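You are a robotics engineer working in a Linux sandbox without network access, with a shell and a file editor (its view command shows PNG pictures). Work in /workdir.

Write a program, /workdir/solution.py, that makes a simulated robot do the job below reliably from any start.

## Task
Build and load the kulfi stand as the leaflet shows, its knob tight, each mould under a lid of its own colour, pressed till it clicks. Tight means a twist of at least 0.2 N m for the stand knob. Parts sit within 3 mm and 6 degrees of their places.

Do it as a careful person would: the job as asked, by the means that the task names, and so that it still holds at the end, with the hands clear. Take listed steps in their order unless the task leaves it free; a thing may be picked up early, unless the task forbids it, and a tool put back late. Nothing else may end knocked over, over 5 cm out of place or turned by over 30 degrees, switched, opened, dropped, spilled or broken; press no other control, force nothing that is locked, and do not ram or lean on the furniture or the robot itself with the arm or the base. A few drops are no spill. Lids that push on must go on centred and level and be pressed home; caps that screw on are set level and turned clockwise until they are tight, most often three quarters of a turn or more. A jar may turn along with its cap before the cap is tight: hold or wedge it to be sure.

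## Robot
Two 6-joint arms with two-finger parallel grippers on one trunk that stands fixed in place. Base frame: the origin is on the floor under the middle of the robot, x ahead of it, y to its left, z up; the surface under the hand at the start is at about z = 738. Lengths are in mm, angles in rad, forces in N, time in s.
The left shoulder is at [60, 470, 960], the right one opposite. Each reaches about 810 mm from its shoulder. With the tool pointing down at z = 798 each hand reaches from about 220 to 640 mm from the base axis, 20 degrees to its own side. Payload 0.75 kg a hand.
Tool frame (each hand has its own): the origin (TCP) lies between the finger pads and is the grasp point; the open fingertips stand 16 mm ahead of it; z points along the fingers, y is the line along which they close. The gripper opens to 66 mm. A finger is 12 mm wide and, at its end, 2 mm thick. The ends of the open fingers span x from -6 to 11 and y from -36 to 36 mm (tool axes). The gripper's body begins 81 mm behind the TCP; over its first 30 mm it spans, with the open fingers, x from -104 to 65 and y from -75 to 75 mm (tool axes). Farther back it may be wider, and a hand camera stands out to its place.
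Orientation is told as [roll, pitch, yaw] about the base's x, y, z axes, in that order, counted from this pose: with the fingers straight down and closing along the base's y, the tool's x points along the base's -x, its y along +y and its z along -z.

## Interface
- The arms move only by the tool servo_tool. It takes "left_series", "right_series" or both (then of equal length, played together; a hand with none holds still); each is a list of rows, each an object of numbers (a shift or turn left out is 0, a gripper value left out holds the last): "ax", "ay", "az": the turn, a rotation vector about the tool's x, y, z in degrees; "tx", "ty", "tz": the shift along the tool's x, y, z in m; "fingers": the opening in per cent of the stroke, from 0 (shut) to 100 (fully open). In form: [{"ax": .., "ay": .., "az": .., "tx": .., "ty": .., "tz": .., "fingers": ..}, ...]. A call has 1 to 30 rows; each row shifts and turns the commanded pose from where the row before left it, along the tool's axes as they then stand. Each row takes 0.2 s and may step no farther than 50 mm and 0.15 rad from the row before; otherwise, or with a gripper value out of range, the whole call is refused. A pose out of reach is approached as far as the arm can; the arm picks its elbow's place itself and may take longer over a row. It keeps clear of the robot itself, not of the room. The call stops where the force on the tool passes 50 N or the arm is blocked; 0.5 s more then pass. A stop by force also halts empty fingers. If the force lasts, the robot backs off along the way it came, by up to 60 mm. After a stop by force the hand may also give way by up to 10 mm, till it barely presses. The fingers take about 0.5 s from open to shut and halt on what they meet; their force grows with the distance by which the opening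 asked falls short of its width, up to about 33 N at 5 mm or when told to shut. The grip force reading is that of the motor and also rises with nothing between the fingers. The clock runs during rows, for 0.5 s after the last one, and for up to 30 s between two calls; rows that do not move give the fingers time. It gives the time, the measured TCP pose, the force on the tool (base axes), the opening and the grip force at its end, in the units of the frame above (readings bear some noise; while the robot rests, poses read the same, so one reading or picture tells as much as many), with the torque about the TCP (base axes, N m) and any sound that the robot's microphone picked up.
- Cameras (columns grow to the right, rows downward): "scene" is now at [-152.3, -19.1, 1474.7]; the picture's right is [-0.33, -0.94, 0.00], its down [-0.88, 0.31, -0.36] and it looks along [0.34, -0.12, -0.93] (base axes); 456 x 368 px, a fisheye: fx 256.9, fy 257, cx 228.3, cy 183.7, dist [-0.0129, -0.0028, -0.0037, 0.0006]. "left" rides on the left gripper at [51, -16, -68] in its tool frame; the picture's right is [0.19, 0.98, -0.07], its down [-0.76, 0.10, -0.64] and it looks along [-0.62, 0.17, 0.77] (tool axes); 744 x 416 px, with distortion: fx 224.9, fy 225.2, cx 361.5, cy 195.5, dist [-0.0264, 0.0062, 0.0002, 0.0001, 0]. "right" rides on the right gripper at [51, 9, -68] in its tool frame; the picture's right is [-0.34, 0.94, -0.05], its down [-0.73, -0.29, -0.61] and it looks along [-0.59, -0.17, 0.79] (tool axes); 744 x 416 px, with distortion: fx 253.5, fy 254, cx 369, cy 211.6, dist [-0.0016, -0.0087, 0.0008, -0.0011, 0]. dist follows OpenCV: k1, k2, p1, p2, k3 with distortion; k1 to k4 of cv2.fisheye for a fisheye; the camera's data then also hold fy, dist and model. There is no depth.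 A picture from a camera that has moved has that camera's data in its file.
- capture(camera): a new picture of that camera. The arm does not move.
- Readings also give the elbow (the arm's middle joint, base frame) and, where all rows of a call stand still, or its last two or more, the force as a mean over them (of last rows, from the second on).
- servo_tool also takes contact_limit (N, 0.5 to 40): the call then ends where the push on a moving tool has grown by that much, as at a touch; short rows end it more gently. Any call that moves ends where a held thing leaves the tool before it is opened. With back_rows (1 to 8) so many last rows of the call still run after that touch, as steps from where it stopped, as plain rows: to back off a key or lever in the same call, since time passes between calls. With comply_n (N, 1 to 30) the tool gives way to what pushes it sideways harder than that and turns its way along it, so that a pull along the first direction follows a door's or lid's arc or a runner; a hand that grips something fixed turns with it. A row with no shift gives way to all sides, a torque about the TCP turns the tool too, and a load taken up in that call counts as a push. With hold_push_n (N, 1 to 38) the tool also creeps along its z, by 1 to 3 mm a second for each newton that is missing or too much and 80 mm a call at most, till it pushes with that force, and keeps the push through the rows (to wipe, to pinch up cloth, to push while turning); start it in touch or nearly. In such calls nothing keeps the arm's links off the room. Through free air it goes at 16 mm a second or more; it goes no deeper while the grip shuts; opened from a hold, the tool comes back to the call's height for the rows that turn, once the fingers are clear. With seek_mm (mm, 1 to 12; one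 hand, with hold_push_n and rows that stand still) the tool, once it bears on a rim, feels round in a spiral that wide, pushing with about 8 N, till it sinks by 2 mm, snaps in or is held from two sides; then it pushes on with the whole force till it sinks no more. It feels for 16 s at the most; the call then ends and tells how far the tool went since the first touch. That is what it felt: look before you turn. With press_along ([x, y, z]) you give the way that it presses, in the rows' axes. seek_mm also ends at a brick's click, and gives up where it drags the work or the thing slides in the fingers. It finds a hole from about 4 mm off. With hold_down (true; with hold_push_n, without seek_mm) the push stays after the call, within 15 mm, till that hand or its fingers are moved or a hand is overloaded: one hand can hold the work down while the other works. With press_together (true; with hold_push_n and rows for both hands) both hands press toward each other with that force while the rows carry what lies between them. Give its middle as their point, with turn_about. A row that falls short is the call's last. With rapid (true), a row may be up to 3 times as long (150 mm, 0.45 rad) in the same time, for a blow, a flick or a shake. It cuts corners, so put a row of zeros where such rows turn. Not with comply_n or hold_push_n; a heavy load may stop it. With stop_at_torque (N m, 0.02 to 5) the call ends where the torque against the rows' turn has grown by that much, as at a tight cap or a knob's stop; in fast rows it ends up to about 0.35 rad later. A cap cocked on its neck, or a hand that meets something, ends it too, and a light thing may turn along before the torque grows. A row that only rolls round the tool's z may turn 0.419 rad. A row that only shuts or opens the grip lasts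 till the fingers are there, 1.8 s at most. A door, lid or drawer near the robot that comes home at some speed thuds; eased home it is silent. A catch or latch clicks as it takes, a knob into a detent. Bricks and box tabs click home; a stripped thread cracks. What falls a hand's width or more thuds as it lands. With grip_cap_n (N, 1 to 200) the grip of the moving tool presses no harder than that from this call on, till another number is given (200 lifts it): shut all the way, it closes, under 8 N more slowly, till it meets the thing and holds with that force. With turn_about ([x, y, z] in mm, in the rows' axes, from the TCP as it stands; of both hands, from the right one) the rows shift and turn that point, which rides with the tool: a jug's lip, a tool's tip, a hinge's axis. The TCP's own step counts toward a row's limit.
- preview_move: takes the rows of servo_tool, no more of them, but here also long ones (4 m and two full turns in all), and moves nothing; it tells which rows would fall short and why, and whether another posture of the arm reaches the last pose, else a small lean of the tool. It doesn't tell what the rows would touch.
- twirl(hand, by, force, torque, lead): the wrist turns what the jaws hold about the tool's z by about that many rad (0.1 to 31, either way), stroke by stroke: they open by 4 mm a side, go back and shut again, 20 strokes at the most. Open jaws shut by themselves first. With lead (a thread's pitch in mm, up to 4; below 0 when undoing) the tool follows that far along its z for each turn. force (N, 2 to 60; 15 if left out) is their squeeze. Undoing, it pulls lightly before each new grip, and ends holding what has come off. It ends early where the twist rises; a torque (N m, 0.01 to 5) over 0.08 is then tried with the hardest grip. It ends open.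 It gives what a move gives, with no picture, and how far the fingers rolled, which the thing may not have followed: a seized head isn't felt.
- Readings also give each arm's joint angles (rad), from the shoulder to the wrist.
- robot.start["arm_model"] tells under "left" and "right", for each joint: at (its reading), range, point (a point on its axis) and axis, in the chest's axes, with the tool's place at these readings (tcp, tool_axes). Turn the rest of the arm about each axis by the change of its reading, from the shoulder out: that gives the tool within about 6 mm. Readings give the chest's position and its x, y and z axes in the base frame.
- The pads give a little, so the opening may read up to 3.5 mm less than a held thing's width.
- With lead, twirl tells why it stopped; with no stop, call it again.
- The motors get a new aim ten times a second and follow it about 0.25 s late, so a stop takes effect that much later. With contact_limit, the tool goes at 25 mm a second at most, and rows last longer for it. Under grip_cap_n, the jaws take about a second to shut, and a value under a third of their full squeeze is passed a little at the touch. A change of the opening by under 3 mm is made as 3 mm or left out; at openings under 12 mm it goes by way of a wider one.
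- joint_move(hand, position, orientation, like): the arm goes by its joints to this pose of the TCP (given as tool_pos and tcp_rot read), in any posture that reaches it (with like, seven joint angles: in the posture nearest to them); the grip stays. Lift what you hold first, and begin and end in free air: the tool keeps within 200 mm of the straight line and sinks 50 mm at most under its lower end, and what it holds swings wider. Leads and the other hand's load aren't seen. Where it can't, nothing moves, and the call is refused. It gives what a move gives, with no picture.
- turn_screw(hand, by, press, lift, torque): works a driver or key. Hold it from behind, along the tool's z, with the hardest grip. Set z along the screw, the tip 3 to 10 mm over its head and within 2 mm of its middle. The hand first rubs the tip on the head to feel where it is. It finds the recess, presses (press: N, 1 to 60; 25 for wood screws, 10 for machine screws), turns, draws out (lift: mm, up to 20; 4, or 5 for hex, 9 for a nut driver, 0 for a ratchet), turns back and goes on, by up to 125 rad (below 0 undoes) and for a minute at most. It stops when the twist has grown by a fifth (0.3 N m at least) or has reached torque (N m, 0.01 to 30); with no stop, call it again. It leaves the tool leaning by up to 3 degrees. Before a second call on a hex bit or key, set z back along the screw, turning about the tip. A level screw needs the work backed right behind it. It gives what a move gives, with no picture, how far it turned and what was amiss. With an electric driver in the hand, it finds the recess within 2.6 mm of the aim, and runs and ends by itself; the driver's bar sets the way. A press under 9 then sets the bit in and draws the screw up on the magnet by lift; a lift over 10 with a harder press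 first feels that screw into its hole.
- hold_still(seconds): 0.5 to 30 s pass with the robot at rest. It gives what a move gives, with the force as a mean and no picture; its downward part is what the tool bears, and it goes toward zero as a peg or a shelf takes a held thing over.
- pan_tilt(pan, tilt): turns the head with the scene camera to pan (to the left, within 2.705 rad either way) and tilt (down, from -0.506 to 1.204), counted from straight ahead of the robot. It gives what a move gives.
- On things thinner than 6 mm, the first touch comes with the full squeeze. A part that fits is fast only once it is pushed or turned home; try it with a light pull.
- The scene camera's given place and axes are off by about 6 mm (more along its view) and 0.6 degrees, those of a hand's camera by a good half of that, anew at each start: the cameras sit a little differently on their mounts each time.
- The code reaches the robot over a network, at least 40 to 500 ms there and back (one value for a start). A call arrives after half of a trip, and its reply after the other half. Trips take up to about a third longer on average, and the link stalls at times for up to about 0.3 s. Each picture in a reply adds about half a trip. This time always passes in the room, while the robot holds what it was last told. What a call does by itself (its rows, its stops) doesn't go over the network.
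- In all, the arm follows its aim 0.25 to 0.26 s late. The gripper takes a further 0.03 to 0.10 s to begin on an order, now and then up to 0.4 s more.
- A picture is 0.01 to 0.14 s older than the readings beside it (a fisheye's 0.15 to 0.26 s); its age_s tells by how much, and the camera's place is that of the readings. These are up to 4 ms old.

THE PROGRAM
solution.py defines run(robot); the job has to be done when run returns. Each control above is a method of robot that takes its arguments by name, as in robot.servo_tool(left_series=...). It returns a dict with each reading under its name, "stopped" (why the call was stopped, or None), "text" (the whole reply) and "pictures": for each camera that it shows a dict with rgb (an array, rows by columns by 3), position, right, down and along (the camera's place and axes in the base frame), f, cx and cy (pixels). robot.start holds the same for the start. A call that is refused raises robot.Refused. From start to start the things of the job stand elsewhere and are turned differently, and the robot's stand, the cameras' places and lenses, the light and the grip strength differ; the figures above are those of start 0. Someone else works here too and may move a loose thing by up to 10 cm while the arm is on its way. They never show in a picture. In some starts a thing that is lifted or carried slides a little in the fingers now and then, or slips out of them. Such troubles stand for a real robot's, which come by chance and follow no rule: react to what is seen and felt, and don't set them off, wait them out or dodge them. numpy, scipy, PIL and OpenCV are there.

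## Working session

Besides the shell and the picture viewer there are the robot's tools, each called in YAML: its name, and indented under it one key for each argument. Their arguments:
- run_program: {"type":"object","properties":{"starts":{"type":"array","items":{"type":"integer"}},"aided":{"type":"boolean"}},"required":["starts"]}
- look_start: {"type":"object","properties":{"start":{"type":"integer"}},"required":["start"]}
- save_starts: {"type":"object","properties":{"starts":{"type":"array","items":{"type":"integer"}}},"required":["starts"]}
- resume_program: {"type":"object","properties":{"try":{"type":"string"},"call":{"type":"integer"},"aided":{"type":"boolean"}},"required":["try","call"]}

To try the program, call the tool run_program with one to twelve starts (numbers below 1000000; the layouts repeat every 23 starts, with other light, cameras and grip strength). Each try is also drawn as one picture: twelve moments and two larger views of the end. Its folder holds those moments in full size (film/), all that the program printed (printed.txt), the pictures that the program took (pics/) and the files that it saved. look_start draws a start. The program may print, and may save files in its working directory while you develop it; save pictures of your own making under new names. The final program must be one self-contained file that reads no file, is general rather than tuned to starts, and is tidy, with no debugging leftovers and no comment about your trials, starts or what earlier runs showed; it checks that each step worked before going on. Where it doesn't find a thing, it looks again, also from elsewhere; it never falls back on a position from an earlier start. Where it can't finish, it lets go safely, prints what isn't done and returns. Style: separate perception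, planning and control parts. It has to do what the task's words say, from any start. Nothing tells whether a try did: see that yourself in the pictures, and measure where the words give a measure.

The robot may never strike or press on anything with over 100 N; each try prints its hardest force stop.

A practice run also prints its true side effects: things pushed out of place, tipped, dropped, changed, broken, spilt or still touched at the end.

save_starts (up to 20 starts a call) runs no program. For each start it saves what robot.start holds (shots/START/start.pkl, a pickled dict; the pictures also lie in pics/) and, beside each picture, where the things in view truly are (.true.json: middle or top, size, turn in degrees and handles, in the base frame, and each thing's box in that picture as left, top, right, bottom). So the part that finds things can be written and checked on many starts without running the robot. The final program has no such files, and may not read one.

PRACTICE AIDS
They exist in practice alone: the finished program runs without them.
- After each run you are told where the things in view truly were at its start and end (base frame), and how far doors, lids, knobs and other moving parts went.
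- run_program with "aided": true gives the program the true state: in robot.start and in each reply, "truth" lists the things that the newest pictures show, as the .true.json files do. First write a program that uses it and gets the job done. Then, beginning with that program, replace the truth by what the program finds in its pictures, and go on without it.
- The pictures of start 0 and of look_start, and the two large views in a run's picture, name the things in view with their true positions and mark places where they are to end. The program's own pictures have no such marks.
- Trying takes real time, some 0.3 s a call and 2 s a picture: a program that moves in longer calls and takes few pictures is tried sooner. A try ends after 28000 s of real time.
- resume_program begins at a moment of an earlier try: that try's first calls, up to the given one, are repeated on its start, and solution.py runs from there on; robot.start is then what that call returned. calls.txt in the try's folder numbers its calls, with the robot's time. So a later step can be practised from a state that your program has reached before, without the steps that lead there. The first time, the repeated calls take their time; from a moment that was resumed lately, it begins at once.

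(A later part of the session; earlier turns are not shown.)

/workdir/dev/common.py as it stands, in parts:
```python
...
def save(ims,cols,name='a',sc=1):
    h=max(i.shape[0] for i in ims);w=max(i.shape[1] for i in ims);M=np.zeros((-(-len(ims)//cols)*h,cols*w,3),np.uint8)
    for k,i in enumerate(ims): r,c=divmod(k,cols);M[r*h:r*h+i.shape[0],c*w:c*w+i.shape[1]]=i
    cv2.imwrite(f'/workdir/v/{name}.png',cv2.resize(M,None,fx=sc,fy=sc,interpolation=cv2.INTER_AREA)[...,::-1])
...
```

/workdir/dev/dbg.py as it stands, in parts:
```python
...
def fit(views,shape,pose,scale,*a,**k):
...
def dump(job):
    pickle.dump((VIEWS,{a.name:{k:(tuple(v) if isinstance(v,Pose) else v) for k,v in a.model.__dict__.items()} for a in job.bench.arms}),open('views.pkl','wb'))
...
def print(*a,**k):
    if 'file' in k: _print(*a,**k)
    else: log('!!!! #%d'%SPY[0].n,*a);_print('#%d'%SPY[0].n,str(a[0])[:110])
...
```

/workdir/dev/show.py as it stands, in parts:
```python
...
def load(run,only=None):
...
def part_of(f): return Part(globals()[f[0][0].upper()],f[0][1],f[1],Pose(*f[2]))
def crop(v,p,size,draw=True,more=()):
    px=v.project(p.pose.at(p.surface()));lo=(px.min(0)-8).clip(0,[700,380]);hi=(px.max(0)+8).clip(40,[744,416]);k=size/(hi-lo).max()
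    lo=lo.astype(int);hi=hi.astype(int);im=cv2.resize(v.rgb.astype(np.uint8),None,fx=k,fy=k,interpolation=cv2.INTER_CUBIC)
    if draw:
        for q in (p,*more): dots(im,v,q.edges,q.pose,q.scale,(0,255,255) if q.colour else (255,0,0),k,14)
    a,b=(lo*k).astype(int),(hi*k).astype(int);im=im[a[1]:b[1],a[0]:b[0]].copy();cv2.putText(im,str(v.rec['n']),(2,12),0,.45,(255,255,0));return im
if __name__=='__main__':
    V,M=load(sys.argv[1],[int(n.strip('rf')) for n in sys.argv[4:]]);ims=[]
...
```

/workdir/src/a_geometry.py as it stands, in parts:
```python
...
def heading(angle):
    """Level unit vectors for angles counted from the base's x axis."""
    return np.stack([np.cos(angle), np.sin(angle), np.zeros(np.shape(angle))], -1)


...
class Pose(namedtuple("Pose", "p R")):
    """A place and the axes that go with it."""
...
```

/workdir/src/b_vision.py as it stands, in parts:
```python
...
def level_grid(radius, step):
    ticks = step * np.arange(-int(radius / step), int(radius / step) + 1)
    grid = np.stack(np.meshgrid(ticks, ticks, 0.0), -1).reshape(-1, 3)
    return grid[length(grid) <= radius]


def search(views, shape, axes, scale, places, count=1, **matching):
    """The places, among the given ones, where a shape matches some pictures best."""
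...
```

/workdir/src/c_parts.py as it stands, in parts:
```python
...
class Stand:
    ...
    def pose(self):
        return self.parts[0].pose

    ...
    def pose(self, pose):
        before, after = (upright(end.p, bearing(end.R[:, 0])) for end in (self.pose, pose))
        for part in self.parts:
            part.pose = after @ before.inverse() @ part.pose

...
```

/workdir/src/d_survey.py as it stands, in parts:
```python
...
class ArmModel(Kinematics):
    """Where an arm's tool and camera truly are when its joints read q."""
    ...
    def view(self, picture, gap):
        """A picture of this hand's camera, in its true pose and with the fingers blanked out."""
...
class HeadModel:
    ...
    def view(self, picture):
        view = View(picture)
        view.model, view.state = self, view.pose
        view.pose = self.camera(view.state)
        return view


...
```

View /workdir/v/a.png

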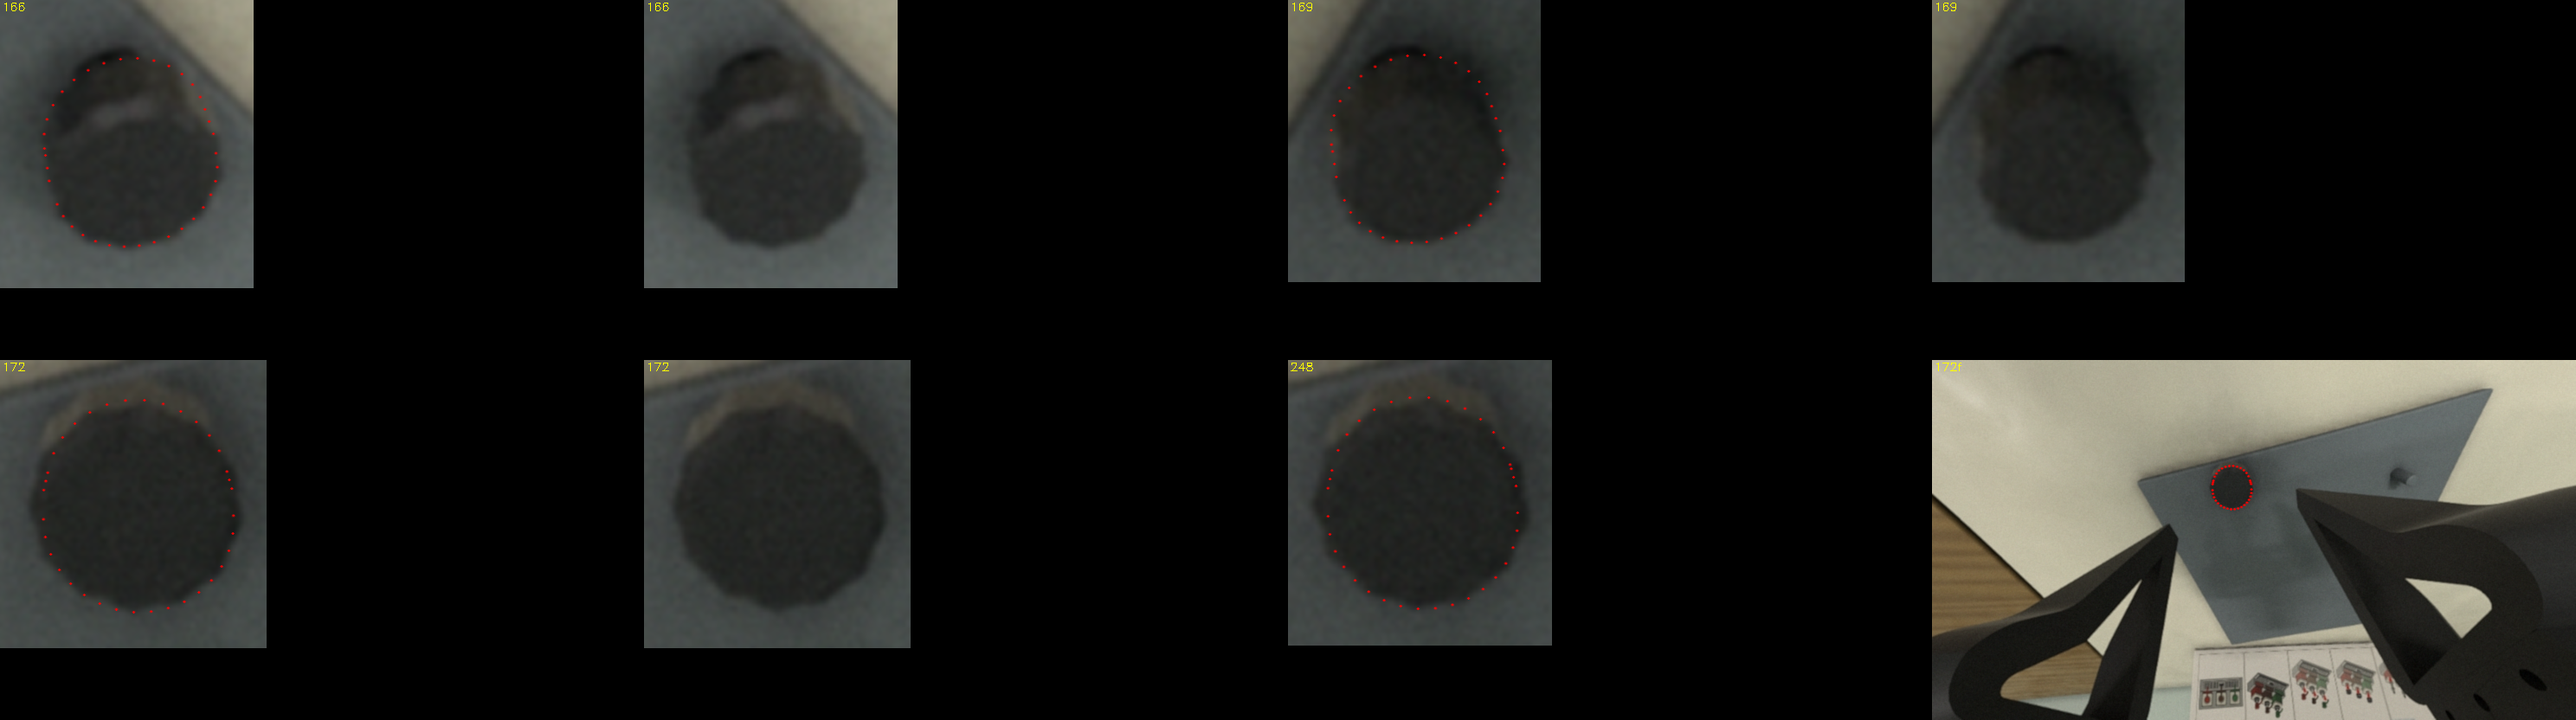

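```bash
cd /workdir && cat src/b_vision.py
```

```text
# ----------------------------------------------------------------------------------------------
# Perception: pictures, outlines of round parts and how to fit them
# ----------------------------------------------------------------------------------------------

COLOURS = ("yellow", "pink", "green")

# Mixes of red, green and blue that are high inside an outline and low outside of it. With "hue" after
# its name, a mix is taken relative to the brightness, so that it holds in the shade too.
CHANNELS = {
    "yellow": (0.45, 0.45, -0.9),
    "pink": (0.9, -1.35, 0.45),
    "green": (-1.1, 1.4, -0.3),
    "yellow fill": (0.2, 0.4, 1.0),
    "pink fill": (0.1, 0.8, 0.3),
    "green fill": (0.6, 0.3, 0.1),
    "light": (0.33, 0.34, 0.33),
    "dark": (-0.33, -0.34, -0.33),
}


def sample(image, pixels, outside=0.0):
    """Values of an image at pixels of any shape, interpolated."""
    flat = pixels.reshape(-1, 2).astype(np.float32)
    count = len(flat)
    grid = np.pad(flat, ((0, -count % 256), (0, 0))).reshape(-1, 256, 2)
    values = cv2.remap(image, grid, None, cv2.INTER_LINEAR, borderValue=(outside,) * 4)
    return values.reshape((-1,) + image.shape[2:])[:count].reshape(pixels.shape[:-1] + image.shape[2:])


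class View:
    """A picture with its lens, its pose and the mask of pixels that nothing known hides."""

    def __init__(self, picture):
        self.rgb = picture["rgb"].astype(np.float32)
        left, _, right = np.linalg.svd(np.column_stack([picture[k] for k in ("right", "down", "along")]))
        self.pose = Pose(np.array(picture["position"], float), left @ right)
        self.focal = np.array([picture["f"], picture.get("fy", picture["f"])])
        self.centre = np.array([picture["cx"], picture["cy"]]) - 0.5
        self.distortion = np.array(picture.get("dist", np.zeros(5)), float)
        self.fisheye = picture.get("model") == "fisheye"
        self.clear = np.pad(np.ones(np.subtract(self.rgb.shape[:2], 6), np.float32), 3)
        self.model = self.state = None      # what carries the camera, and how that stood
        self.masks = {}

    def project(self, points):
        return self.pixels(self.pose.local(points))

    def pixels(self, local):
        """Pixels of points that are given in the camera's own frame."""
        x, y, z = np.moveaxis(local, -1, 0)
        if self.fisheye:
            radius = np.hypot(x, y) + 1e-9
            angle = np.arctan2(radius, z)
            gain = angle * np.polyval([*self.distortion[::-1], 1], angle**2) / radius
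            return local[..., :2] * gain[..., None] * self.focal + self.centre
        x, y = x / np.maximum(z, 0.1), y / np.maximum(z, 0.1)
        k1, k2, p1, p2, k3 = self.distortion
        square = np.minimum(x * x + y * y, 1.3 * np.sum((self.centre / self.focal) ** 2))
        bound = square / (x * x + y * y + 1e-12)
        gain = 1 + square * (k1 + square * (k2 + square * k3)) + 2 * bound * (p1 * y + p2 * x)
        return np.stack([x * gain + p2 * square, y * gain + p1 * square], -1) * self.focal + self.centre

    def rays(self, pixels):
        lens = np.array([[self.focal[0], 0, self.centre[0]], [0, self.focal[1], self.centre[1]], [0, 0, 1]])
        undistort = cv2.fisheye.undistortPoints if self.fisheye else cv2.undistortPoints
        flat = undistort(np.array(pixels, float).reshape(-1, 1, 2), lens, self.distortion).reshape(-1, 2)
        return unit(np.column_stack([flat, np.ones(len(flat))]) @ self.pose.R.T)

    def on_plane(self, pixels, height):
        rays = self.rays(pixels)
        return self.pose.p + rays * ((height - self.pose.p[2]) / np.minimum(rays[:, 2], -1e-3))[:, None]

    def pixel_size(self, point):
        return length(point - self.pose.p) / self.focal[0]

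    def visible(self, pixels):
        return sample(self.clear, pixels) > 0.99

    def hull(self, points, grow=0):
        """Mask of the convex body with these corners, grown by some pixels."""
        outline = cv2.convexHull(np.clip(self.project(points), -5000, 5000).round().astype(np.int32))
        mask = cv2.fillConvexPoly(np.zeros(self.clear.shape, np.uint8), outline, 1)
        if grow:
            cv2.polylines(mask, [outline], True, 1, 2 * grow)
        return mask > 0

    @lru_cache(maxsize=36)
    def gradient(self, channel, blur):
        if channel in self.masks:
            image = self.masks[channel].astype(np.float32) * 20
        elif channel == "any":
            image = cv2.transform(self.rgb, np.float32([[0.33, 0.34, 0.33], [1.2, -1.2, 0], [0.5, 0.5, -1.0]]))
        else:
            image = cv2.transform(self.rgb, np.float32([CHANNELS[channel.removesuffix(" hue")]]))
        if channel.endswith(" hue"):
            image *= 130 / (cv2.transform(self.rgb, np.float32([CHANNELS["light"]])) + 30)
        image = cv2.GaussianBlur(image, (0, 0), blur)
        return [np.atleast_3d(cv2.Sobel(image, cv2.CV_32F, 1 - k, k, scale=1 / 8)) for k in (0, 1)]

    def edge_strength(self, pixels, normals, channels, blur):
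        """Fall per pixel along each point's outward normal; pixels is [point, trial, 2]."""
        strength = np.zeros(pixels.shape[:2], np.float32)
        for channel in set(channels):
            chosen = channels == channel
            slopes = self.gradient(channel, blur)
            fall = -sum(sample(slopes[k], pixels[chosen]) * normals[chosen, k, None, None] for k in (0, 1))
            strength[chosen] = length(fall) if channel == "any" else fall[..., 0]
        return strength


class Ring(namedtuple("Ring", "radius z channel side slope middle count", defaults=(0, 0.0, (0.0, 0.0), 32))):
    """A circle round a part's axis. Seen from above, side 1 keeps its near arc and -1 its far arc."""

    def trace(self, eye):
        outward = heading((np.arange(self.count) + 0.5) * 2 * np.pi / self.count)
        points = outward * self.radius + [*self.middle, self.z]
        facing = np.sum((outward - self.slope * UP) * (eye - points), axis=1)
        keep = facing * self.side * (eye[2] - self.z) >= 0
        return points[keep], np.cross(UP, outward[keep]), outward[keep]


class Flank(namedtuple("Flank", "low_radius low high_radius high channel count", defaults=(5,))):
    """The two straight sides that a cone or cylinder shows to the eye."""

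    def trace(self, eye):
        slope = (self.high_radius - self.low_radius) / (self.high - self.low)
        ratio = (self.low_radius + slope * (eye[2] - self.low)) / max(length(eye[:2]), 1e-6)
        count = self.count if abs(ratio) < 0.9 else 0
        sides = bearing(eye) + np.arccos(np.clip(ratio, -1, 1)) * np.repeat([-1, 1], count)
        rise = np.tile((np.arange(count) + 0.5) / self.count * (self.high - self.low), 2)[:, None]
        outward = heading(sides)
        return outward * (self.low_radius + slope * rise) + UP * (self.low + rise), UP + slope * outward, outward


class Line(namedtuple("Line", "start end outward channel count", defaults=(8,))):
    """A straight edge."""

    def trace(self, eye):
        along = np.subtract(self.end, self.start)
        points = self.start + along * ((np.arange(self.count) + 0.5) / self.count)[:, None]
        return points, np.tile(unit(along), (self.count, 1)), np.tile(self.outward, (self.count, 1))


Outline = namedtuple("Outline", "points normals channels exposed")
Match = namedtuple("Match", "score pose")
Fit = namedtuple("Fit", "pose support seen")
SIZE_DOUBT = 0.004


def outline(view, shape, pose, scale, cover=()):
    """A shape's edge points in its own frame, their outward normals in the picture, and which of
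    them are not hidden by the parts in cover."""
    traces = [edge.trace(pose.local(view.pose.p) / scale) for edge in shape]
    points, along, outward = (np.concatenate(column) for column in zip(*traces))
    points = points * scale
    pixels = view.project(pose.at(points))
    normals = unit(view.project(pose.at(points + 0.1 * along)) - pixels)[:, ::-1] * [1, -1]
    normals *= np.sign(np.sum(normals * (view.project(pose.at(points + 0.1 * outward)) - pixels), 1))[:, None]
    exposed = np.ones(len(points), bool)
    for part in cover:
        exposed &= ~part.hides(pose.at(points), view.pose.p)
    return Outline(points, normals, np.repeat([edge.channel for edge in shape], [len(t[0]) for t in traces]), exposed)


def match_scores(view, shape, pose, scale, shifts, blur=1.4, hidden=0.3, cover=()):
    """How well the outline lies on edges (up to 1) for each shift of the pose."""
    model = outline(view, shape, pose, scale, cover)
    pixels = view.project(pose.at(model.points)[:, None] + shifts)
    strength = np.tanh(view.edge_strength(pixels, model.normals, model.channels, blur) * blur / 7)
    return np.where(view.visible(pixels) & model.exposed[:, None], strength, hidden).mean(axis=0)


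def level_grid(radius, step):
    ticks = step * np.arange(-int(radius / step), int(radius / step) + 1)
    grid = np.stack(np.meshgrid(ticks, ticks, 0.0), -1).reshape(-1, 3)
    return grid[length(grid) <= radius]


def search(views, shape, axes, scale, places, count=1, **matching):
    """The places, among the given ones, where a shape matches some pictures best."""
    scores = np.zeros(len(places))
    for view in views:
        cells = np.round(level(places - places.mean(axis=0)) / (0.2 * length(places.mean(axis=0) - view.pose.p)))
        cells = cells @ [1, 1000, 0]
        for inside in cells == np.unique(cells)[:, None]:
            middle = places[inside].mean(axis=0)
            scores[inside] += match_scores(view, shape, Pose(middle, axes), scale, places[inside] - middle, **matching)
    found = []
    for _ in range(count):
        best = scores.argmax()
        found.append(Match(scores[best] / len(views), Pose(places[best], axes)))
        scores[length(places - places[best]) < 30] = -1
    return found


def best_first(matches):
    return sorted(matches, key=lambda match: -match.score)


def nearest_edges(view, model, pixels, reach, floor):
    """For each outline point, the offset along its normal to the best edge, and whether it has one."""
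    offsets = np.arange(-reach - 0.5, reach + 0.6, 0.5)
    trials = pixels[:, None] + model.normals[:, None] * offsets[:, None]
    strength = view.edge_strength(trials, model.normals, model.channels, 0.7) * view.visible(trials)
    before, middle, after = strength[:, :-2], strength[:, 1:-1], strength[:, 2:]
    peaks = (middle > before) & (middle >= after) & (middle > floor) & (before * after != 0)
    best = np.argmax(peaks * middle / (1 + (offsets[1:-1] / reach) ** 2), axis=1)
    before, middle, after, found = (a[np.arange(len(best)), best] for a in (before, middle, after, peaks))
    between = 0.25 * (after - before) / np.maximum(2 * middle - before - after, 1e-6)
    return np.where(found, offsets[best + 1] + between, 0.0), found & model.exposed


def edge_slopes(view, points, normals, centre):
    """How far edge points move along their normals as their body shifts, turns or grows about a centre."""
    moved = view.project(points[:, None] + 0.01 * np.eye(3)) - view.project(points)[:, None]
    by_shift = np.einsum("nkc,nc->nk", moved, normals) / 0.01
    arms = points - centre
    return np.column_stack([by_shift, np.cross(arms, by_shift), np.sum(arms * by_shift, axis=1)])


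def fit(views, shape, pose, scale, shift=(30, 30, 30), tilt=0.0, spin=0.0, pivot=0.0, floor=1.5,
        reaches=(4, 3, 2, 2), cover=(), slack=0.9):
    """Moves a shape onto the edges in some pictures.

    shift, tilt and spin say how far it may be off; it turns about its axis' point at height pivot.
    support is the share of the visible outline that lies within slack pixels of edges, seen the share
    that is visible.
    """
    prior = np.diag(1 / np.square(np.maximum([*shift, tilt, tilt, spin, SIZE_DOUBT], 1e-6)))
    total = np.zeros(7)
    for reach in reaches:
        centre = pose.at(pivot * scale * UP)
        rows = []
        for view in views:
            model = outline(view, shape, pose, scale * (1 + total[6]), cover)
            points = pose.at(model.points - total[6] * pivot * scale * UP)
            pixels = view.project(points)
            rows.append((edge_slopes(view, points, model.normals, centre), view.visible(pixels) & model.exposed,
                         *nearest_edges(view, model, pixels, reach, floor)))
        slopes, visible, offsets, found = (np.concatenate(column) for column in zip(*rows))
        errors = np.zeros(len(offsets))
        for spread in (reach, reach / 2, reach / 4, reach / 4):
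            weighted = slopes.T * (found / (1 + (errors / spread) ** 2) / 0.5**2)
            step = np.linalg.solve(weighted @ slopes + prior, weighted @ offsets - prior @ total)
            errors = offsets - slopes @ step
        total += step
        rotation = turn(step[3:6])
        pose = Pose(centre + step[:3] + rotation @ (pose.p - centre), rotation @ pose.R)
    return Fit(pose, np.sum(found & visible & (abs(errors) < slack)) / max(visible.sum(), 1), visible.mean())
```

```bash
cd /workdir && cat > dev/t27.py <<'E'
import glob,re,collections,numpy as np
D=collections.defaultdict(list)
for f in sorted(glob.glob('/workdir/runs/03[2-9]_*/out.txt')+glob.glob('/workdir/runs/04*_*/out.txt')):
    best={}
    for l in open(f):
        m=re.match(r'  fit (\w+) (?:\w+ )?(\w+) \[([\d, ]+)\] sup ([\d.]+) seen ([\d.]+)',l)
        if m:
            k=(m[1],m[2],m[3]);best[k]=max(best.get(k,0),float(m[4]))
    for (fn,kind,v),s in best.items(): D[fn,kind,v.count(',')+1].append((s,f.split('/')[3][1:].replace('_start',':')+'#'+v.split(',')[-1].strip()))
for k in sorted(D):
    a=sorted(D[k]);s=np.array([x[0] for x in a])
    print(k,len(s),np.percentile(s,[5,10,25,50]).round(2),' '.join('%.2f(%s)'%x for x in a if .3<x[0]<.6)[:420])
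E
python dev/t27.py; cat dev/common.py
```

```text
('find_hold', 'disc', 1) 54 [0.68 0.71 0.78 0.82] 0.54(32:107#141)
('find_hold', 'knob', 1) 34 [0.51 0.54 0.66 0.8 ] 0.48(32:107#960) 0.50(32:111#287) 0.52(32:108#189) 0.52(36:119#203) 0.58(40:156#184)
('find_hold', 'lid', 1) 79 [0.72 0.77 0.83 0.91] 0.40(34:116#844) 0.45(36:119#631)
('find_hold', 'mould', 1) 99 [0.56 0.59 0.69 0.79] 0.35(34:117#470) 0.36(34:117#476) 0.51(32:108#426) 0.56(32:111#565) 0.56(40:157#437) 0.57(32:106#587) 0.58(40:141#365) 0.58(40:157#383) 0.59(40:141#447)
('find_hold', 'tube', 1) 28 [0.76 0.81 0.88 0.93] 
('recognise', 'disc', 1) 57 [0.8  0.83 0.88 0.98] 0.58(39:110#161)
('recognise', 'disc', 2) 35 [0.85 0.93 0.98 0.99] 0.55(34:116#163)
('recognise', 'disc', 3) 32 [0.92 0.94 0.98 0.99] 
('recognise', 'knob', 1) 35 [0.45 0.46 0.52 0.81] 0.32(36:119#175) 0.43(40:145#229) 0.46(40:145#172) 0.46(40:145#191) 0.46(40:145#267) 0.46(40:145#286) 0.49(40:145#210) 0.49(40:145#305) 0.50(36:119#194) 0.54(40:145#248) 0.59(40:156#175)
('recognise', 'knob', 2) 35 [0.67 0.69 0.71 0.76] 
('recognise', 'knob', 3) 26 [0.69 0.7  0.72 0.78] 
('recognise', 'lid', 1) 174 [0.68 0.75 0.83 0.89] 0.58(32:111#643) 0.59(34:116#807) 0.59(36:121#685)
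('recognise', 'lid', 2) 109 [0.84 0.86 0.9  0.97] 
('recognise', 'lid', 3) 98 [0.78 0.82 0.87 0.94] 
('recognise', 'mould', 1) 288 [0.71 0.75 0.8  0.84] 0.51(34:116#517) 0.52(36:140#476) 0.54(36:140#664) 0.54(36:140#758) 0.55(32:108#418) 0.56(36:140#570)
('recognise', 'mould', 2) 179 [0.33 0.42 0.64 0.88] 0.33(36:140#764) 0.37(36:140#584) 0.37(36:140#749) 0.38(36:140#561) 0.38(36:140#655) 0.39(36:140#596) 0.39(36:140#690) 0.41(36:140#502) 0.41(36:140#784) 0.42(36:140#467) 0.42(36:140#661) 0.47(36:140#567) 0.49(36:140#755) 0.50(36:140#473) 0.50(36:140#772) 0.55(36:140#616) 0.56(36:140#546) 0.57(36:140#452) 0.57(36:140#640) 0.57(36:140#684) 0.57(36:140#710) 0.58(36:140#428) 0.58(36:140#534) 0.58(36:140#649) 0.58(36:140#
('recognise', 'mould', 3) 110 [0.4  0.65 0.8  0.86] 0.34(34:117#543) 0.34(34:117#558) 0.39(34:117#528) 0.40(34:117#618) 0.40(34:117#633) 0.48(34:117#603) 0.48(36:140#316) 0.56(36:140#403)
('recognise', 'stand', 1) 538 [0.6  0.68 0.79 0.87] 0.37(40:163#321) 0.38(40:163#334) 0.43(34:117#467) 0.53(39:127#159) 0.58(39:110#145) 0.59(32:106#525)
('recognise', 'stand', 2) 189 [0.72 0.76 0.81 0.89] 
('recognise', 'stand', 3) 35 [0.88 0.89 0.92 0.95] 
('recognise', 'tube', 1) 57 [0.9  0.92 0.96 0.97] 
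('recognise', 'tube', 2) 30 [0.88 0.93 0.94 0.96] 
('recognise', 'tube', 3) 30 [0.87 0.93 0.94 0.96] 
import pickle,sys,glob,time
exec(''.join(open(f).read() for f in sorted(glob.glob('/workdir/src/*.py'))))
exec(open('/workdir/dev/e6.py').read().split('def run')[0])
np.set_printoptions(suppress=True,linewidth=220,precision=2)
def dots(im,view,shape,pose,u,col,k=1,r=10):
    for p in view.project(pose.at(outline(view,shape,pose,u).points)): cv2.circle(im,tuple((((p+.5)*k-.5)*16).clip(-1e5,1e5).astype(int).tolist()),r,col,-1,cv2.LINE_AA,4)
def save(ims,cols,name='a',sc=1):
    h=max(i.shape[0] for i in ims);w=max(i.shape[1] for i in ims);M=np.zeros((-(-len(ims)//cols)*h,cols*w,3),np.uint8)
    for k,i in enumerate(ims): r,c=divmod(k,cols);M[r*h:r*h+i.shape[0],c*w:c*w+i.shape[1]]=i
    cv2.imwrite(f'/workdir/v/{name}.png',cv2.resize(M,None,fx=sc,fy=sc,interpolation=cv2.INTER_AREA)[...,::-1])
def surveys(only=None):
    for s in only or (3,4,6,8,9,12,14,15,17,19,21,23):
        st,T,log=pickle.load(open(f'/workdir/runs/011_start{s}/log.pkl','rb'));yield s,st,true_parts(T),log
def surveyed(only=None):
    C=pickle.load(open('/workdir/dev/surv.pkl','rb'))
    for s,st,P,log in surveys(only):
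        head,M,parts,X=C[s];parts=[Part(globals()[k.upper()],*a) for k,*a in parts]
        for p in P: p.pose=X.inverse()@p.pose
        yield s,head.view(log[0][1]),[M[c].view(p,66) for c,p,r in log[1:]],M,parts,P
import io
class Un(pickle.Unpickler):
    def persistent_load(s,k): return None if k=='robot' else globals()[k]
def ck(run,name): return Un(io.BytesIO(pickle.load(open(glob.glob(f'/workdir/runs/{run}*/ck_{name}.pkl')[0],'rb'))[1])).load()
```

```bash
cd /workdir/dev && cat > t28.py <<'E'
from show import *
import re
DATA=[]
for f in sorted(glob.glob('/workdir/runs/03[0-9]_*/out.txt')+glob.glob('/workdir/runs/04*_*/out.txt')):
    run=f.split('/')[3];L=[]
    for l in open(f):
        m=re.match(r'  fit (\w+) knob \[([\d, ]+)\] sup ([\d.]+)',l)
        if m: L.append((m[1],[int(x) for x in m[2].split(',')],float(m[3])))
    two=next((x for x in L if len(x[1])==2 and x[2]>.5),None)
    if not two: continue
    one=next((x for x in L if len(x[1])==1 and x[0]=='recognise' and x[1][0]>two[1][1]),None)
    hand=next((x for x in L if x[0]=='find_hold'),None)
    if not one: continue
    ns=two[1]+one[1]+(hand[1] if hand else [])
    try: R,M=pickle.load(open(f'/workdir/runs/{run}/views.pkl','rb'))
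    except Exception as e: print(run,e);continue
    DATA.append((run,[r for r in R if r['n'] in ns],M))
pickle.dump(DATA,open('knobs.pkl','wb'));print(len(DATA))
E
python t28.py; cat > t29.py <<'E'
from show import *
def knobs():
    for run,R,M in pickle.load(open('knobs.pkl','rb')):
        V=[]
        for r in R:
            m=ArmModel.__new__(ArmModel);m.__dict__.update(M[r['hand']]);m.given_mount=Pose(*m.given_mount)
            if r['pic']['rgb'].ndim<3: r['pic']['rgb']=cv2.imdecode(r['pic']['rgb'],1)
            v=m.view(r['pic'],r['gap']);v.rec=r;V.append(v)
        yield run,V,part_of(max([f for f in V[0].rec['fits'] if f[0] and f[0][0]=='knob'][:3],key=lambda f:f[3]))
if __name__=='__main__':
    ims=[]
    for run,V,p in knobs():
        im=crop(V[2],p,200);im=np.clip(im*1.8,0,255).astype(np.uint8);cv2.putText(im,run[1:].replace('_start',':'),(40,12),0,.45,(255,255,0));ims.append(im)
    save(ims,8)
E
python t29.py
```

```text
29
```

View /workdir/v/a.png

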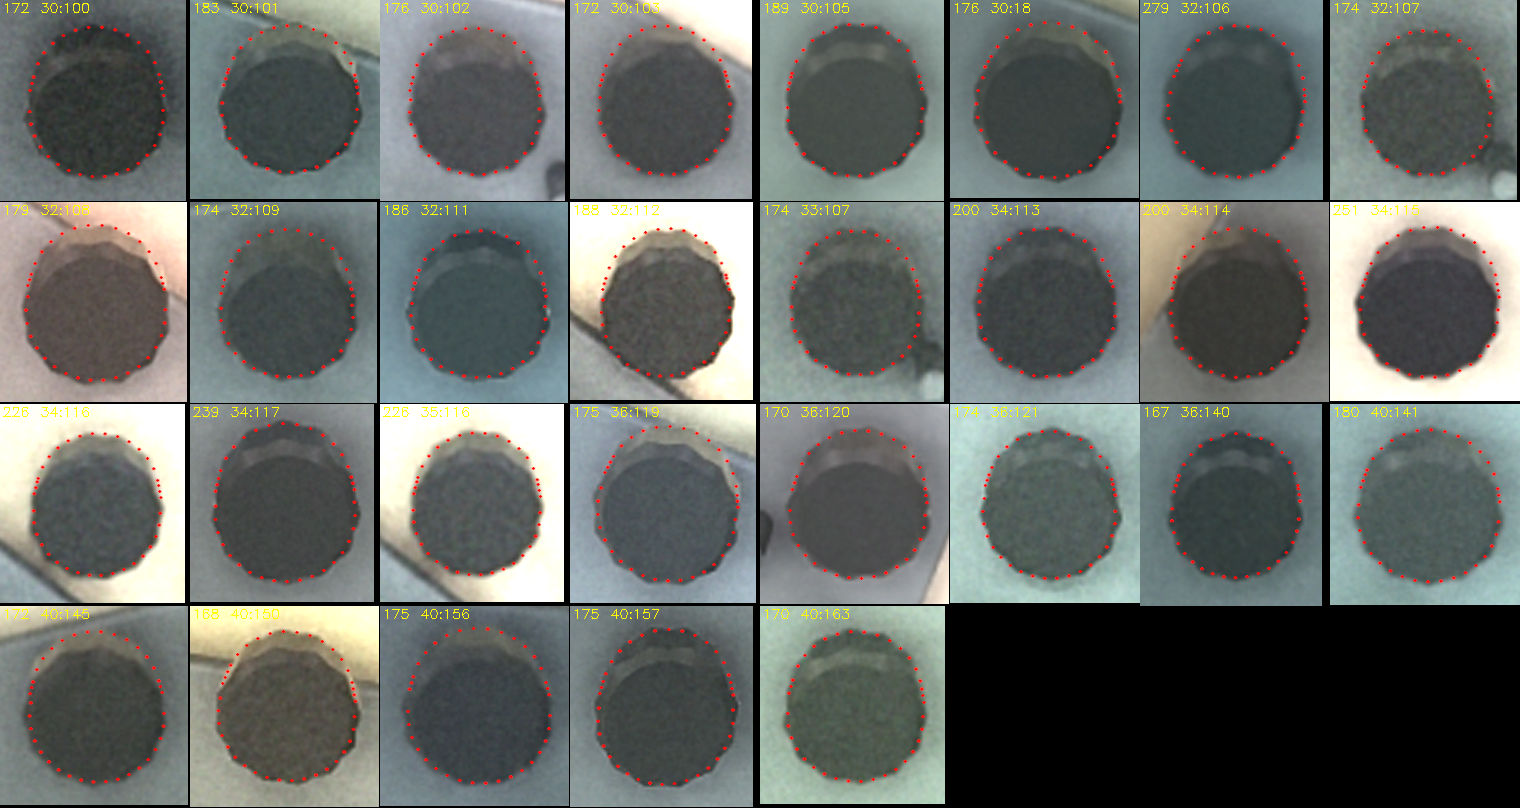

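```bash
cd /workdir/dev && cat > t30.py <<'E'
from t29 import *
import t29,show,common
for run,V,p in knobs():
    out=[]
    for free in (5,1.5,0):
        for slack in (.9,1.3):
            m=search([V[2]],p.edges,p.pose.R,p.scale,p.pose.p+level_grid(4,1),1,blur=1.6,hidden=.2)[0]
            f=fit([V[2]],p.edges,m.pose,p.scale,(8,8,free),.005,.2,18,reaches=(6,4,3,2,2),slack=slack)
            out.append('%.2f'%f.support)
        out.append('%5.1f %5.1f %5.1f |'%tuple(f.pose.p-p.pose.p))
    # false support when absent
    fs=[]
    for d in heading(np.arange(8)*np.pi/4)*35:
        m=search([V[2]],p.edges,p.pose.R,p.scale,p.pose.p+d+level_grid(4,1),1,blur=1.6,hidden=.2)[0]
        f=fit([V[2]],p.edges,m.pose,p.scale,(8,8,0),.005,.2,18,reaches=(6,4,3,2,2),slack=1.3);fs.append(f.support*(f.seen>.25))
    print('%-13s'%run,*out,'false %.2f'%max(fs))
E
python t30.py
```

```text
030_start100  0.92 0.97  -0.9  -0.3   2.7 | 0.97 1.00  -0.6  -0.3   2.1 | 0.78 1.00   0.3  -0.2   0.0 | false 0.32
030_start101  0.76 0.84  -0.9  -0.1   2.4 | 0.74 0.84  -0.6  -0.0   1.8 | 0.68 0.79   0.2   0.2   0.0 | false 0.26
030_start102  0.97 1.00  -1.0   0.2   2.3 | 0.97 1.00  -0.8   0.3   1.9 | 0.97 1.00  -0.0   0.5  -0.0 | false 0.21
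030_start103  0.79 0.87  -0.9  -0.0   2.8 | 0.76 0.92  -0.6   0.0   2.1 | 0.82 0.89   0.2   0.2  -0.0 | false 0.22
030_start105  0.92 1.00  -0.8   0.0   2.8 | 0.95 1.00  -0.6   0.0   2.2 | 0.89 0.95   0.2   0.2   0.0 | false 0.24
030_start18   0.65 0.76  -0.2   0.1   2.2 | 0.65 0.73   0.1   0.1   1.5 | 0.59 0.73   0.8  -0.0   0.0 | false 0.16
032_start106  0.95 0.95  -0.4  -0.7   2.3 | 0.92 0.95  -0.3  -0.6   1.8 | 0.87 0.95   0.4  -0.5   0.0 | false 0.04
032_start107  0.78 0.84  -1.1   0.0   3.3 | 0.78 0.86  -0.8   0.0   2.3 | 0.76 0.81   0.1   0.0  -0.0 | false 0.26
032_start108  0.81 0.89  -0.5  -0.0   3.3 | 0.84 0.89  -0.3   0.0   2.7 | 0.70 0.89   0.6   0.3   0.0 | false 0.18
032_start109  0.71 0.82  -0.8   0.3   2.5 | 0.71 0.76  -0.4   0.3   1.7 | 0.66 0.79   0.4   0.4  -0.0 | false 0.27
032_start111  0.92 0.92  -0.8  -0.0   3.0 | 0.89 0.92  -0.5   0.0   2.2 | 0.76 0.92   0.4  -0.0   0.0 | false 0.18
032_start112  0.84 0.95  -0.4   0.2   2.4 | 0.84 0.92  -0.3   0.3   1.7 | 0.74 0.89   0.2   0.7   0.0 | false 0.29
033_start107  0.84 0.84  -1.4   0.0   3.5 | 0.84 0.86  -1.0   0.1   2.6 | 0.76 0.84  -0.1   0.1  -0.0 | false 0.32
034_start113  0.89 0.95  -0.7  -0.5   2.7 | 0.89 0.95  -0.5  -0.5   2.1 | 0.84 0.97   0.2  -0.3   0.0 | false 0.24
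034_start114  0.87 0.97  -0.5  -0.2   2.4 | 0.89 0.97  -0.4  -0.1   1.9 | 0.82 0.95   0.2   0.1   0.0 | false 0.32
034_start115  0.95 0.95  -0.2  -0.5   1.6 | 0.95 0.95  -0.1  -0.4   1.3 | 0.92 0.95   0.4  -0.1   0.0 | false 0.18
034_start116  0.92 1.00  -0.3  -0.5   2.5 | 0.95 1.00  -0.0  -0.3   1.9 | 0.97 1.00   0.6   0.1  -0.0 | false 0.32
034_start117  0.87 0.97  -0.8  -0.1   2.4 | 0.87 0.97  -0.7  -0.0   2.0 | 0.79 0.95   0.0   0.1   0.0 | false 0.11
035_start116  0.92 0.95  -0.5  -0.5   2.1 | 0.95 0.97  -0.4  -0.4   1.5 | 0.92 0.97   0.2  -0.1  -0.0 | false 0.39
036_start119  0.32 0.61   3.1  -0.0  -4.0 | 0.58 0.71   0.3  -0.0   1.3 | 0.55 0.63   0.7   0.0   0.0 | false 0.34
036_start120  0.89 0.97  -1.1  -0.1   2.1 | 0.89 0.95  -1.0  -0.1   1.6 | 0.81 0.95  -0.3   0.2  -0.0 | false 0.25
036_start121  0.97 1.00  -1.1   0.0   2.9 | 0.97 1.00  -0.9   0.1   2.3 | 0.89 1.00  -0.2   0.3   0.0 | false 0.26
036_start140  1.00 1.00  -0.7  -0.3   2.7 | 0.97 1.00  -0.5  -0.3   2.0 | 0.92 1.00   0.3  -0.2   0.0 | false 0.18
040_start141  0.95 0.97  -1.0  -0.2   2.8 | 0.92 0.97  -0.7  -0.2   2.1 | 0.76 0.92   0.1  -0.1   0.0 | false 0.21
040_start145  0.46 0.65   4.1  -0.3  -5.5 | 0.44 0.58   2.8  -0.5  -2.5 | 0.59 0.68   0.7  -0.5   0.0 | false 0.24
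040_start150  0.74 0.82  -0.9   0.0   3.0 | 0.71 0.87  -0.6   0.1   2.3 | 0.66 0.82   0.3   0.4   0.0 | false 0.37
040_start156  0.59 0.68  -0.4  -0.3   1.8 | 0.61 0.69  -0.2  -0.3   1.4 | 0.56 0.67   0.5  -0.4   0.0 | false 0.16
040_start157  0.79 0.92  -0.9  -0.2   3.0 | 0.76 0.92  -0.7  -0.2   2.4 | 0.71 0.87   0.2  -0.0   0.0 | false 0.03
040_start163  0.95 1.00  -1.0  -0.3   2.7 | 0.95 1.00  -0.8  -0.3   2.1 | 0.86 0.97   0.1  -0.2   0.0 | false 0.24
```

```bash
cd /workdir && for r in 163 157 150; do echo "--- $r"; grep -n -B12 -A14 '!!!!.*Fitting' runs/040_start$r/out.txt | grep -v settle | cut -c1-190; done
```

```text
--- 163
282-  fit recognise stand [614] sup 0.85 seen 0.41 p [313.6  22.  733.8] d [-0.5  0.6  0. ] ax [-0.2 -0.1]
283-  fit recognise yellow lid [614] sup 0.83 seen 1.00 p [257.9  -2.5 830.4] d [ 0.5 -0.  -2.2] ax [-0.2  0.1]
284-  done None None
285-CK 14 614 t=1141
286-===== 14 pink lid t=1277
287-  fit recognise pink lid [617, 620] sup 0.99 seen 1.00 p [530.2 273.5 740.9] d [ 0.2  0.9 -0.4] ax [ 0.3 -0.4]
288-  fit recognise pink lid [617, 620] sup 0.09 seen 0.15 p [530.5 389.  740.7] d [-1.  -1.1 -0.6] ax [ 0.3 -0.9]
289-  fit recognise pink lid [617, 620] sup 0.06 seen 0.25 p [500.9 387.  741.8] d [-0.6  1.9  0.6] ax [0.5 0.9]
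290-  fit recognise pink lid [623] sup 1.00 seen 1.00 p [529.4 273.8 743. ] d [-0.8  0.3  2.1] ax [-1.3 -0.2]
291-  fit recognise pink lid [617, 620, 623] sup 0.98 seen 1.00 p [529.9 273.7 741.1] d [ 0.5 -0.2 -1.9] ax [ 1.2 -1. ]
293-  take l 8 calls #631 [533.1 273.9 819.4] gap 66.0 M -0.00 Fz -4 lean 1 T None
294:!!!! #631 Fitting the pink lid: the fingers missed the pink lid.
295-  fit recognise stand [634, 637] sup 0.82 seen 0.65 p [313.3  21.3 733.9] d [-0.4  1.3  0. ] ax [ 0.2 -0. ]
296-  fit recognise stand [634, 637] sup 0.82 seen 0.65 p [313.3  21.2 733.9] d [-0.3 -0.8  0. ] ax [ 0.2 -0. ]
297-  fit recognise stand [634, 637] sup 0.82 seen 0.65 p [313.3  21.3 733.9] d [-2.3 -0.7  0. ] ax [ 0.2 -0. ]
298-  fit recognise pink lid [640, 643] sup 0.97 seen 1.00 p [466.4 283.8 740.8] d [ 1.4  0.1 -0.3] ax [-1.  -0.2]
299-  fit recognise pink lid [640, 643] sup 0.09 seen 0.16 p [523.7 389.  740.1] d [-1.3 -2.2 -1. ] ax [ 0.4 -2.5]
300-  fit recognise pink lid [640, 643] sup 0.18 seen 0.39 p [482.1 366.1 739.1] d [-2.8 -5.  -2. ] ax [-8.3  2.4]
301-  fit recognise pink lid [646] sup 1.00 seen 1.00 p [465.9 284.1 742.3] d [-0.4  0.3  1.5] ax [-2.9  1.1]
302-  fit recognise pink lid [640, 643, 646] sup 0.96 seen 1.00 p [466.4 283.9 740.8] d [ 0.4 -0.2 -1.5] ax [-0.5  0.1]
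304-  take l 6 calls #652 [466.4 283.9 740.8] gap 12.2 M -0.05 Fz 5 lean 1 T None
305-  fit find_hold pink lid [655] sup 0.96 seen 0.64 p [311.6  86.2 862.5] d [-0.3  0.   0.2] ax [-0.1  0.2]
306-  fit recognise stand [655] sup 0.90 seen 0.28 p [315.   21.6 733.9] d [-0.8  0.4  0. ] ax [-0.  -0.2]
307-  fit recognise pink mould [655] sup 0.80 seen 0.96 p [264.9  58.8 743.1] d [-0.6 -0.6  0. ] ax [0.3 0.5]
--- 157
271-  fit recognise stand [615] sup 0.96 seen 0.55 p [314.8  12.7 739.1] d [-0.4  0.   0. ] ax [ 0.1 -0. ]
272-  fit recognise yellow lid [615] sup 0.83 seen 1.00 p [255.2   4.  839.1] d [-0.5  0.2 -0.8] ax [-0.1  0.3]
273-  done None None
274-CK 14 615 t=1175
275-===== 14 pink lid t=1253
276-  fit recognise pink lid [618, 621] sup 1.00 seen 1.00 p [465.2 328.6 744.8] d [ 0.3 -0.3 -0.7] ax [ 0.3 -0.4]
277-  fit recognise pink lid [618, 621] sup 0.13 seen 0.21 p [429.6 441.4 745.6] d [ 2.1 -0.   0.2] ax [ 1.8 -0.4]
278-  fit recognise pink lid [618, 621] sup 0.00 seen 0.00 p [424.9 216.4 745.4] d [0. 0. 0.] ax [1.5 0. ]
279-  fit recognise pink lid [624] sup 1.00 seen 1.00 p [464.6 328.9 747.2] d [-0.6  0.2  2.4] ax [-3.  -1.3]
280-  fit recognise pink lid [618, 621, 624] sup 0.99 seen 1.00 p [465.1 328.8 744.9] d [ 0.5 -0.1 -2.3] ax [ 0.4 -0.4]
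282-  take l 9 calls #633 [467.9 327.7 823.4] gap 66.0 M -0.02 Fz -8 lean 1 T None
283:!!!! #633 Fitting the pink lid: the fingers missed the pink lid.
284-  fit recognise stand [636, 639] sup 0.85 seen 0.59 p [315.2  12.4 738. ] d [ 0.5 -0.3 -1.1] ax [0. 0.]
285-  fit recognise stand [636, 639] sup 0.85 seen 0.59 p [315.2  12.4 738. ] d [ 0.5 -2.3 -1.1] ax [0. 0.]
286-  fit recognise stand [636, 639] sup 0.85 seen 0.59 p [315.2  12.4 738. ] d [ 0.4 -0.3 -1.1] ax [0. 0.]
287-  fit recognise pink lid [642, 645] sup 0.92 seen 0.53 p [414.1 281.8 746.4] d [-1.   0.5  1.5] ax [3.1 2.9]
288-  fit recognise pink lid [642, 645] sup 0.05 seen 0.28 p [423.5 436.2 745. ] d [ 0.9 -0.1  0.1] ax [ 0.3 -0.8]
289-  fit recognise pink lid [642, 645] sup 0.00 seen 0.00 p [400.1 228.8 744.9] d [0. 0. 0.] ax [ 0.4 -0.4]
290-  fit recognise pink lid [648] sup 1.00 seen 1.00 p [413.7 282.  747.9] d [-0.3  0.2  1.5] ax [-1.3  0.2]
291-  fit recognise pink lid [642, 645, 648] sup 0.93 seen 0.68 p [414.  281.7 746.5] d [ 0.3 -1.3 -1.5] ax [0.6 2. ]
293-  take l 6 calls #654 [414.  281.7 746.5] gap 12.7 M -0.05 Fz 8 lean 5 T None
294-  fit find_hold pink lid [657] sup 0.95 seen 0.56 p [330.9  76.5 865.5] d [ 0.2 -0.1 -1.3] ax [ 0.  -0.1]
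295-  fit recognise stand [657] sup 0.94 seen 0.28 p [314.9  12.1 738. ] d [-0.3 -0.3  0. ] ax [0.1 0. ]
296-  fit recognise pink mould [657] sup 0.76 seen 0.96 p [276.9  62.7 748. ] d [-0.1 -0.5 -0. ] ax [0.4 0.1]
--- 150
233-  fit recognise green lid [525, 528] sup 1.00 seen 0.14 p [506.9 444.5 752. ] d [-10.4  -9.5  -4.5] ax [-1.8 10.9]
234-  fit recognise green lid [532] sup 0.97 seen 1.00 p [411.5 507.4 755.2] d [0.1 0.4 0.3] ax [-3.5 14.2]
235-  fit recognise green lid [525, 528, 532] sup 0.98 seen 1.00 p [411.4 507.1 755.5] d [-0.1 -0.3  0.3] ax [-2.1 15.1]
237-  take l 7 calls #539 [411.4 507.1 755.5] gap 49.8 M 0.02 Fz 6 lean 43 T None
238-  fit recognise green lid [551, 554] sup 0.81 seen 1.00 p [288.  374.5 763.3] d [-7.  -3.  11.9] ax [ 3.  -0.1]
239-  fit recognise green lid [551, 554] sup 0.35 seen 1.00 p [299.3 358.1 744. ] d [ 1.8 10.6 -7.4] ax [-1.9 -8.6]
240-  fit recognise green lid [551, 554] sup 0.22 seen 0.62 p [396.7 378.4 752.2] d [-8.3  3.4  0.8] ax [25.1  1.6]
241-  fit recognise green lid [557] sup 0.86 seen 1.00 p [288.4 374.4 762.5] d [ 0.4  0.8 -0.8] ax [-5.7  7.5]
242-  fit recognise green lid [551, 554, 557] sup 0.81 seen 1.00 p [288.6 374.1 762.5] d [-0.8  0.8  0. ] ax [0.9 1.5]
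244-  take l 5 calls #562 [288.6 374.1 762.5] gap 49.9 M 0.04 Fz 4 lean 47 T None
245:!!!! #562 Fitting the green lid: the green lid cannot be brought to its place.
246-  fit recognise stand [569, 572] sup 0.86 seen 0.68 p [326.   22.6 750.5] d [-0.5 -0.4  0.2] ax [0.2 0.4]
247-  fit recognise stand [569, 572] sup 0.86 seen 0.68 p [326.   22.6 750.5] d [ 1.5 -2.4  0.2] ax [0.2 0.4]
248-  fit recognise stand [569, 572] sup 0.86 seen 0.68 p [326.   22.6 750.5] d [-0.5 -2.3  0.2] ax [0.3 0.3]
249-  fit recognise green lid [576, 579] sup 0.88 seen 1.00 p [316.5 311.9 751.8] d [-2.1  0.3  0.3] ax [ 3.7 -2.6]
250-  fit recognise green lid [576, 579] sup 0.00 seen 0.28 p [233.6 269.1 751.4] d [0. 0. 0.] ax [0. 0.]
251-  fit recognise green lid [576, 579] sup 0.05 seen 0.54 p [404.8 342.  750.3] d [ 3.7  7.8 -1.1] ax [5.7 7.6]
252-  fit recognise green lid [582] sup 1.00 seen 1.00 p [318.2 311.  748. ] d [ 0.7  0.  -3.7] ax [-3.4  0.5]
253-  fit recognise green lid [576, 579, 582] sup 0.85 seen 1.00 p [316.9 311.5 751.3] d [-2.4  0.5  3.3] ax [ 3.5 -2. ]
255-  take l 5 calls #587 [316.9 311.5 751.3] gap 13.3 M 0.01 Fz 8 lean 4 T None
256-  fit find_hold green lid [590] sup 0.92 seen 0.69 p [243.  -63.8 886.2] d [ 0.6 -1.  -1.8] ax [-0.   0.3]
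257-  fit recognise stand [590] sup 0.85 seen 0.63 p [325.9  22.8 750.5] d [-0.1  0.2  0. ] ax [0.1 0.2]
258-  fit recognise green mould [590] sup 0.92 seen 0.96 p [271.9 -13.2 760.8] d [ 0.2 -1.   0. ] ax [-0.6 -0.1]
```

```bash
cd /workdir/dev && sed -n 226,233p ../runs/040_start150/out.txt | cut -c1-170; python show.py 040_start150 300 5 525r 528r 532r 551r 554r 557r 576r 579r 582r; sed -n 540,570p ../runs/040_start150/calls.txt | cut -c1-160
```

```text
  fit recognise stand [522] sup 0.92 seen 0.33 p [326.5  22.9 750.3] d [-0.1 -0.2  0. ] ax [-0.   0.2]
  fit recognise pink lid [522] sup 0.89 seen 1.00 p [330.3 -42.2 856. ] d [-0.2  0.1 -1.9] ax [-0.1 -0. ]
  done None None
CK 12 522 t=962
===== 12 green lid t=1087
  fit recognise green lid [525, 528] sup 0.97 seen 1.00 p [411.4 506.9 755. ] d [ 1.1  0.5 -1.6] ax [-1.4 17. ]
  fit recognise green lid [525, 528] sup 0.25 seen 0.44 p [495.  427.7 756.4] d [ 2.7  3.8 -0.2] ax [22.1 22.6]
  fit recognise green lid [525, 528] sup 1.00 seen 0.14 p [506.9 444.5 752. ] d [-10.4  -9.5  -4.5] ax [-1.8 10.9]
540 1130.8 s servo_tool
541 1135.2 s servo_tool
542 1136.0 s joint_move
543 1139.0 s servo_tool
544 1140.3 s servo_tool
545 1141.7 s servo_tool
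546 1144.5 s servo_tool
547 1145.7 s servo_tool
548 1152.3 s servo_tool
549 1154.7 s servo_tool
550 1155.5 s joint_move
551 1155.6 s capture
552 1161.5 s servo_tool
553 1162.3 s joint_move
554 1162.4 s capture
555 1185.3 s servo_tool
556 1186.1 s joint_move
557 1186.2 s capture
558 1189.0 s servo_tool
559 1191.4 s servo_tool
560 1193.8 s servo_tool
561 1196.8 s servo_tool
562 1198.3 s servo_tool
563 1199.5 s servo_tool
564 1200.7 s servo_tool
565 1203.5 s servo_tool
566 1204.9 s servo_tool
567 1210.3 s servo_tool
568 1211.2 s joint_move
569 1211.3 s capture
570 1217.0 s servo_tool
```

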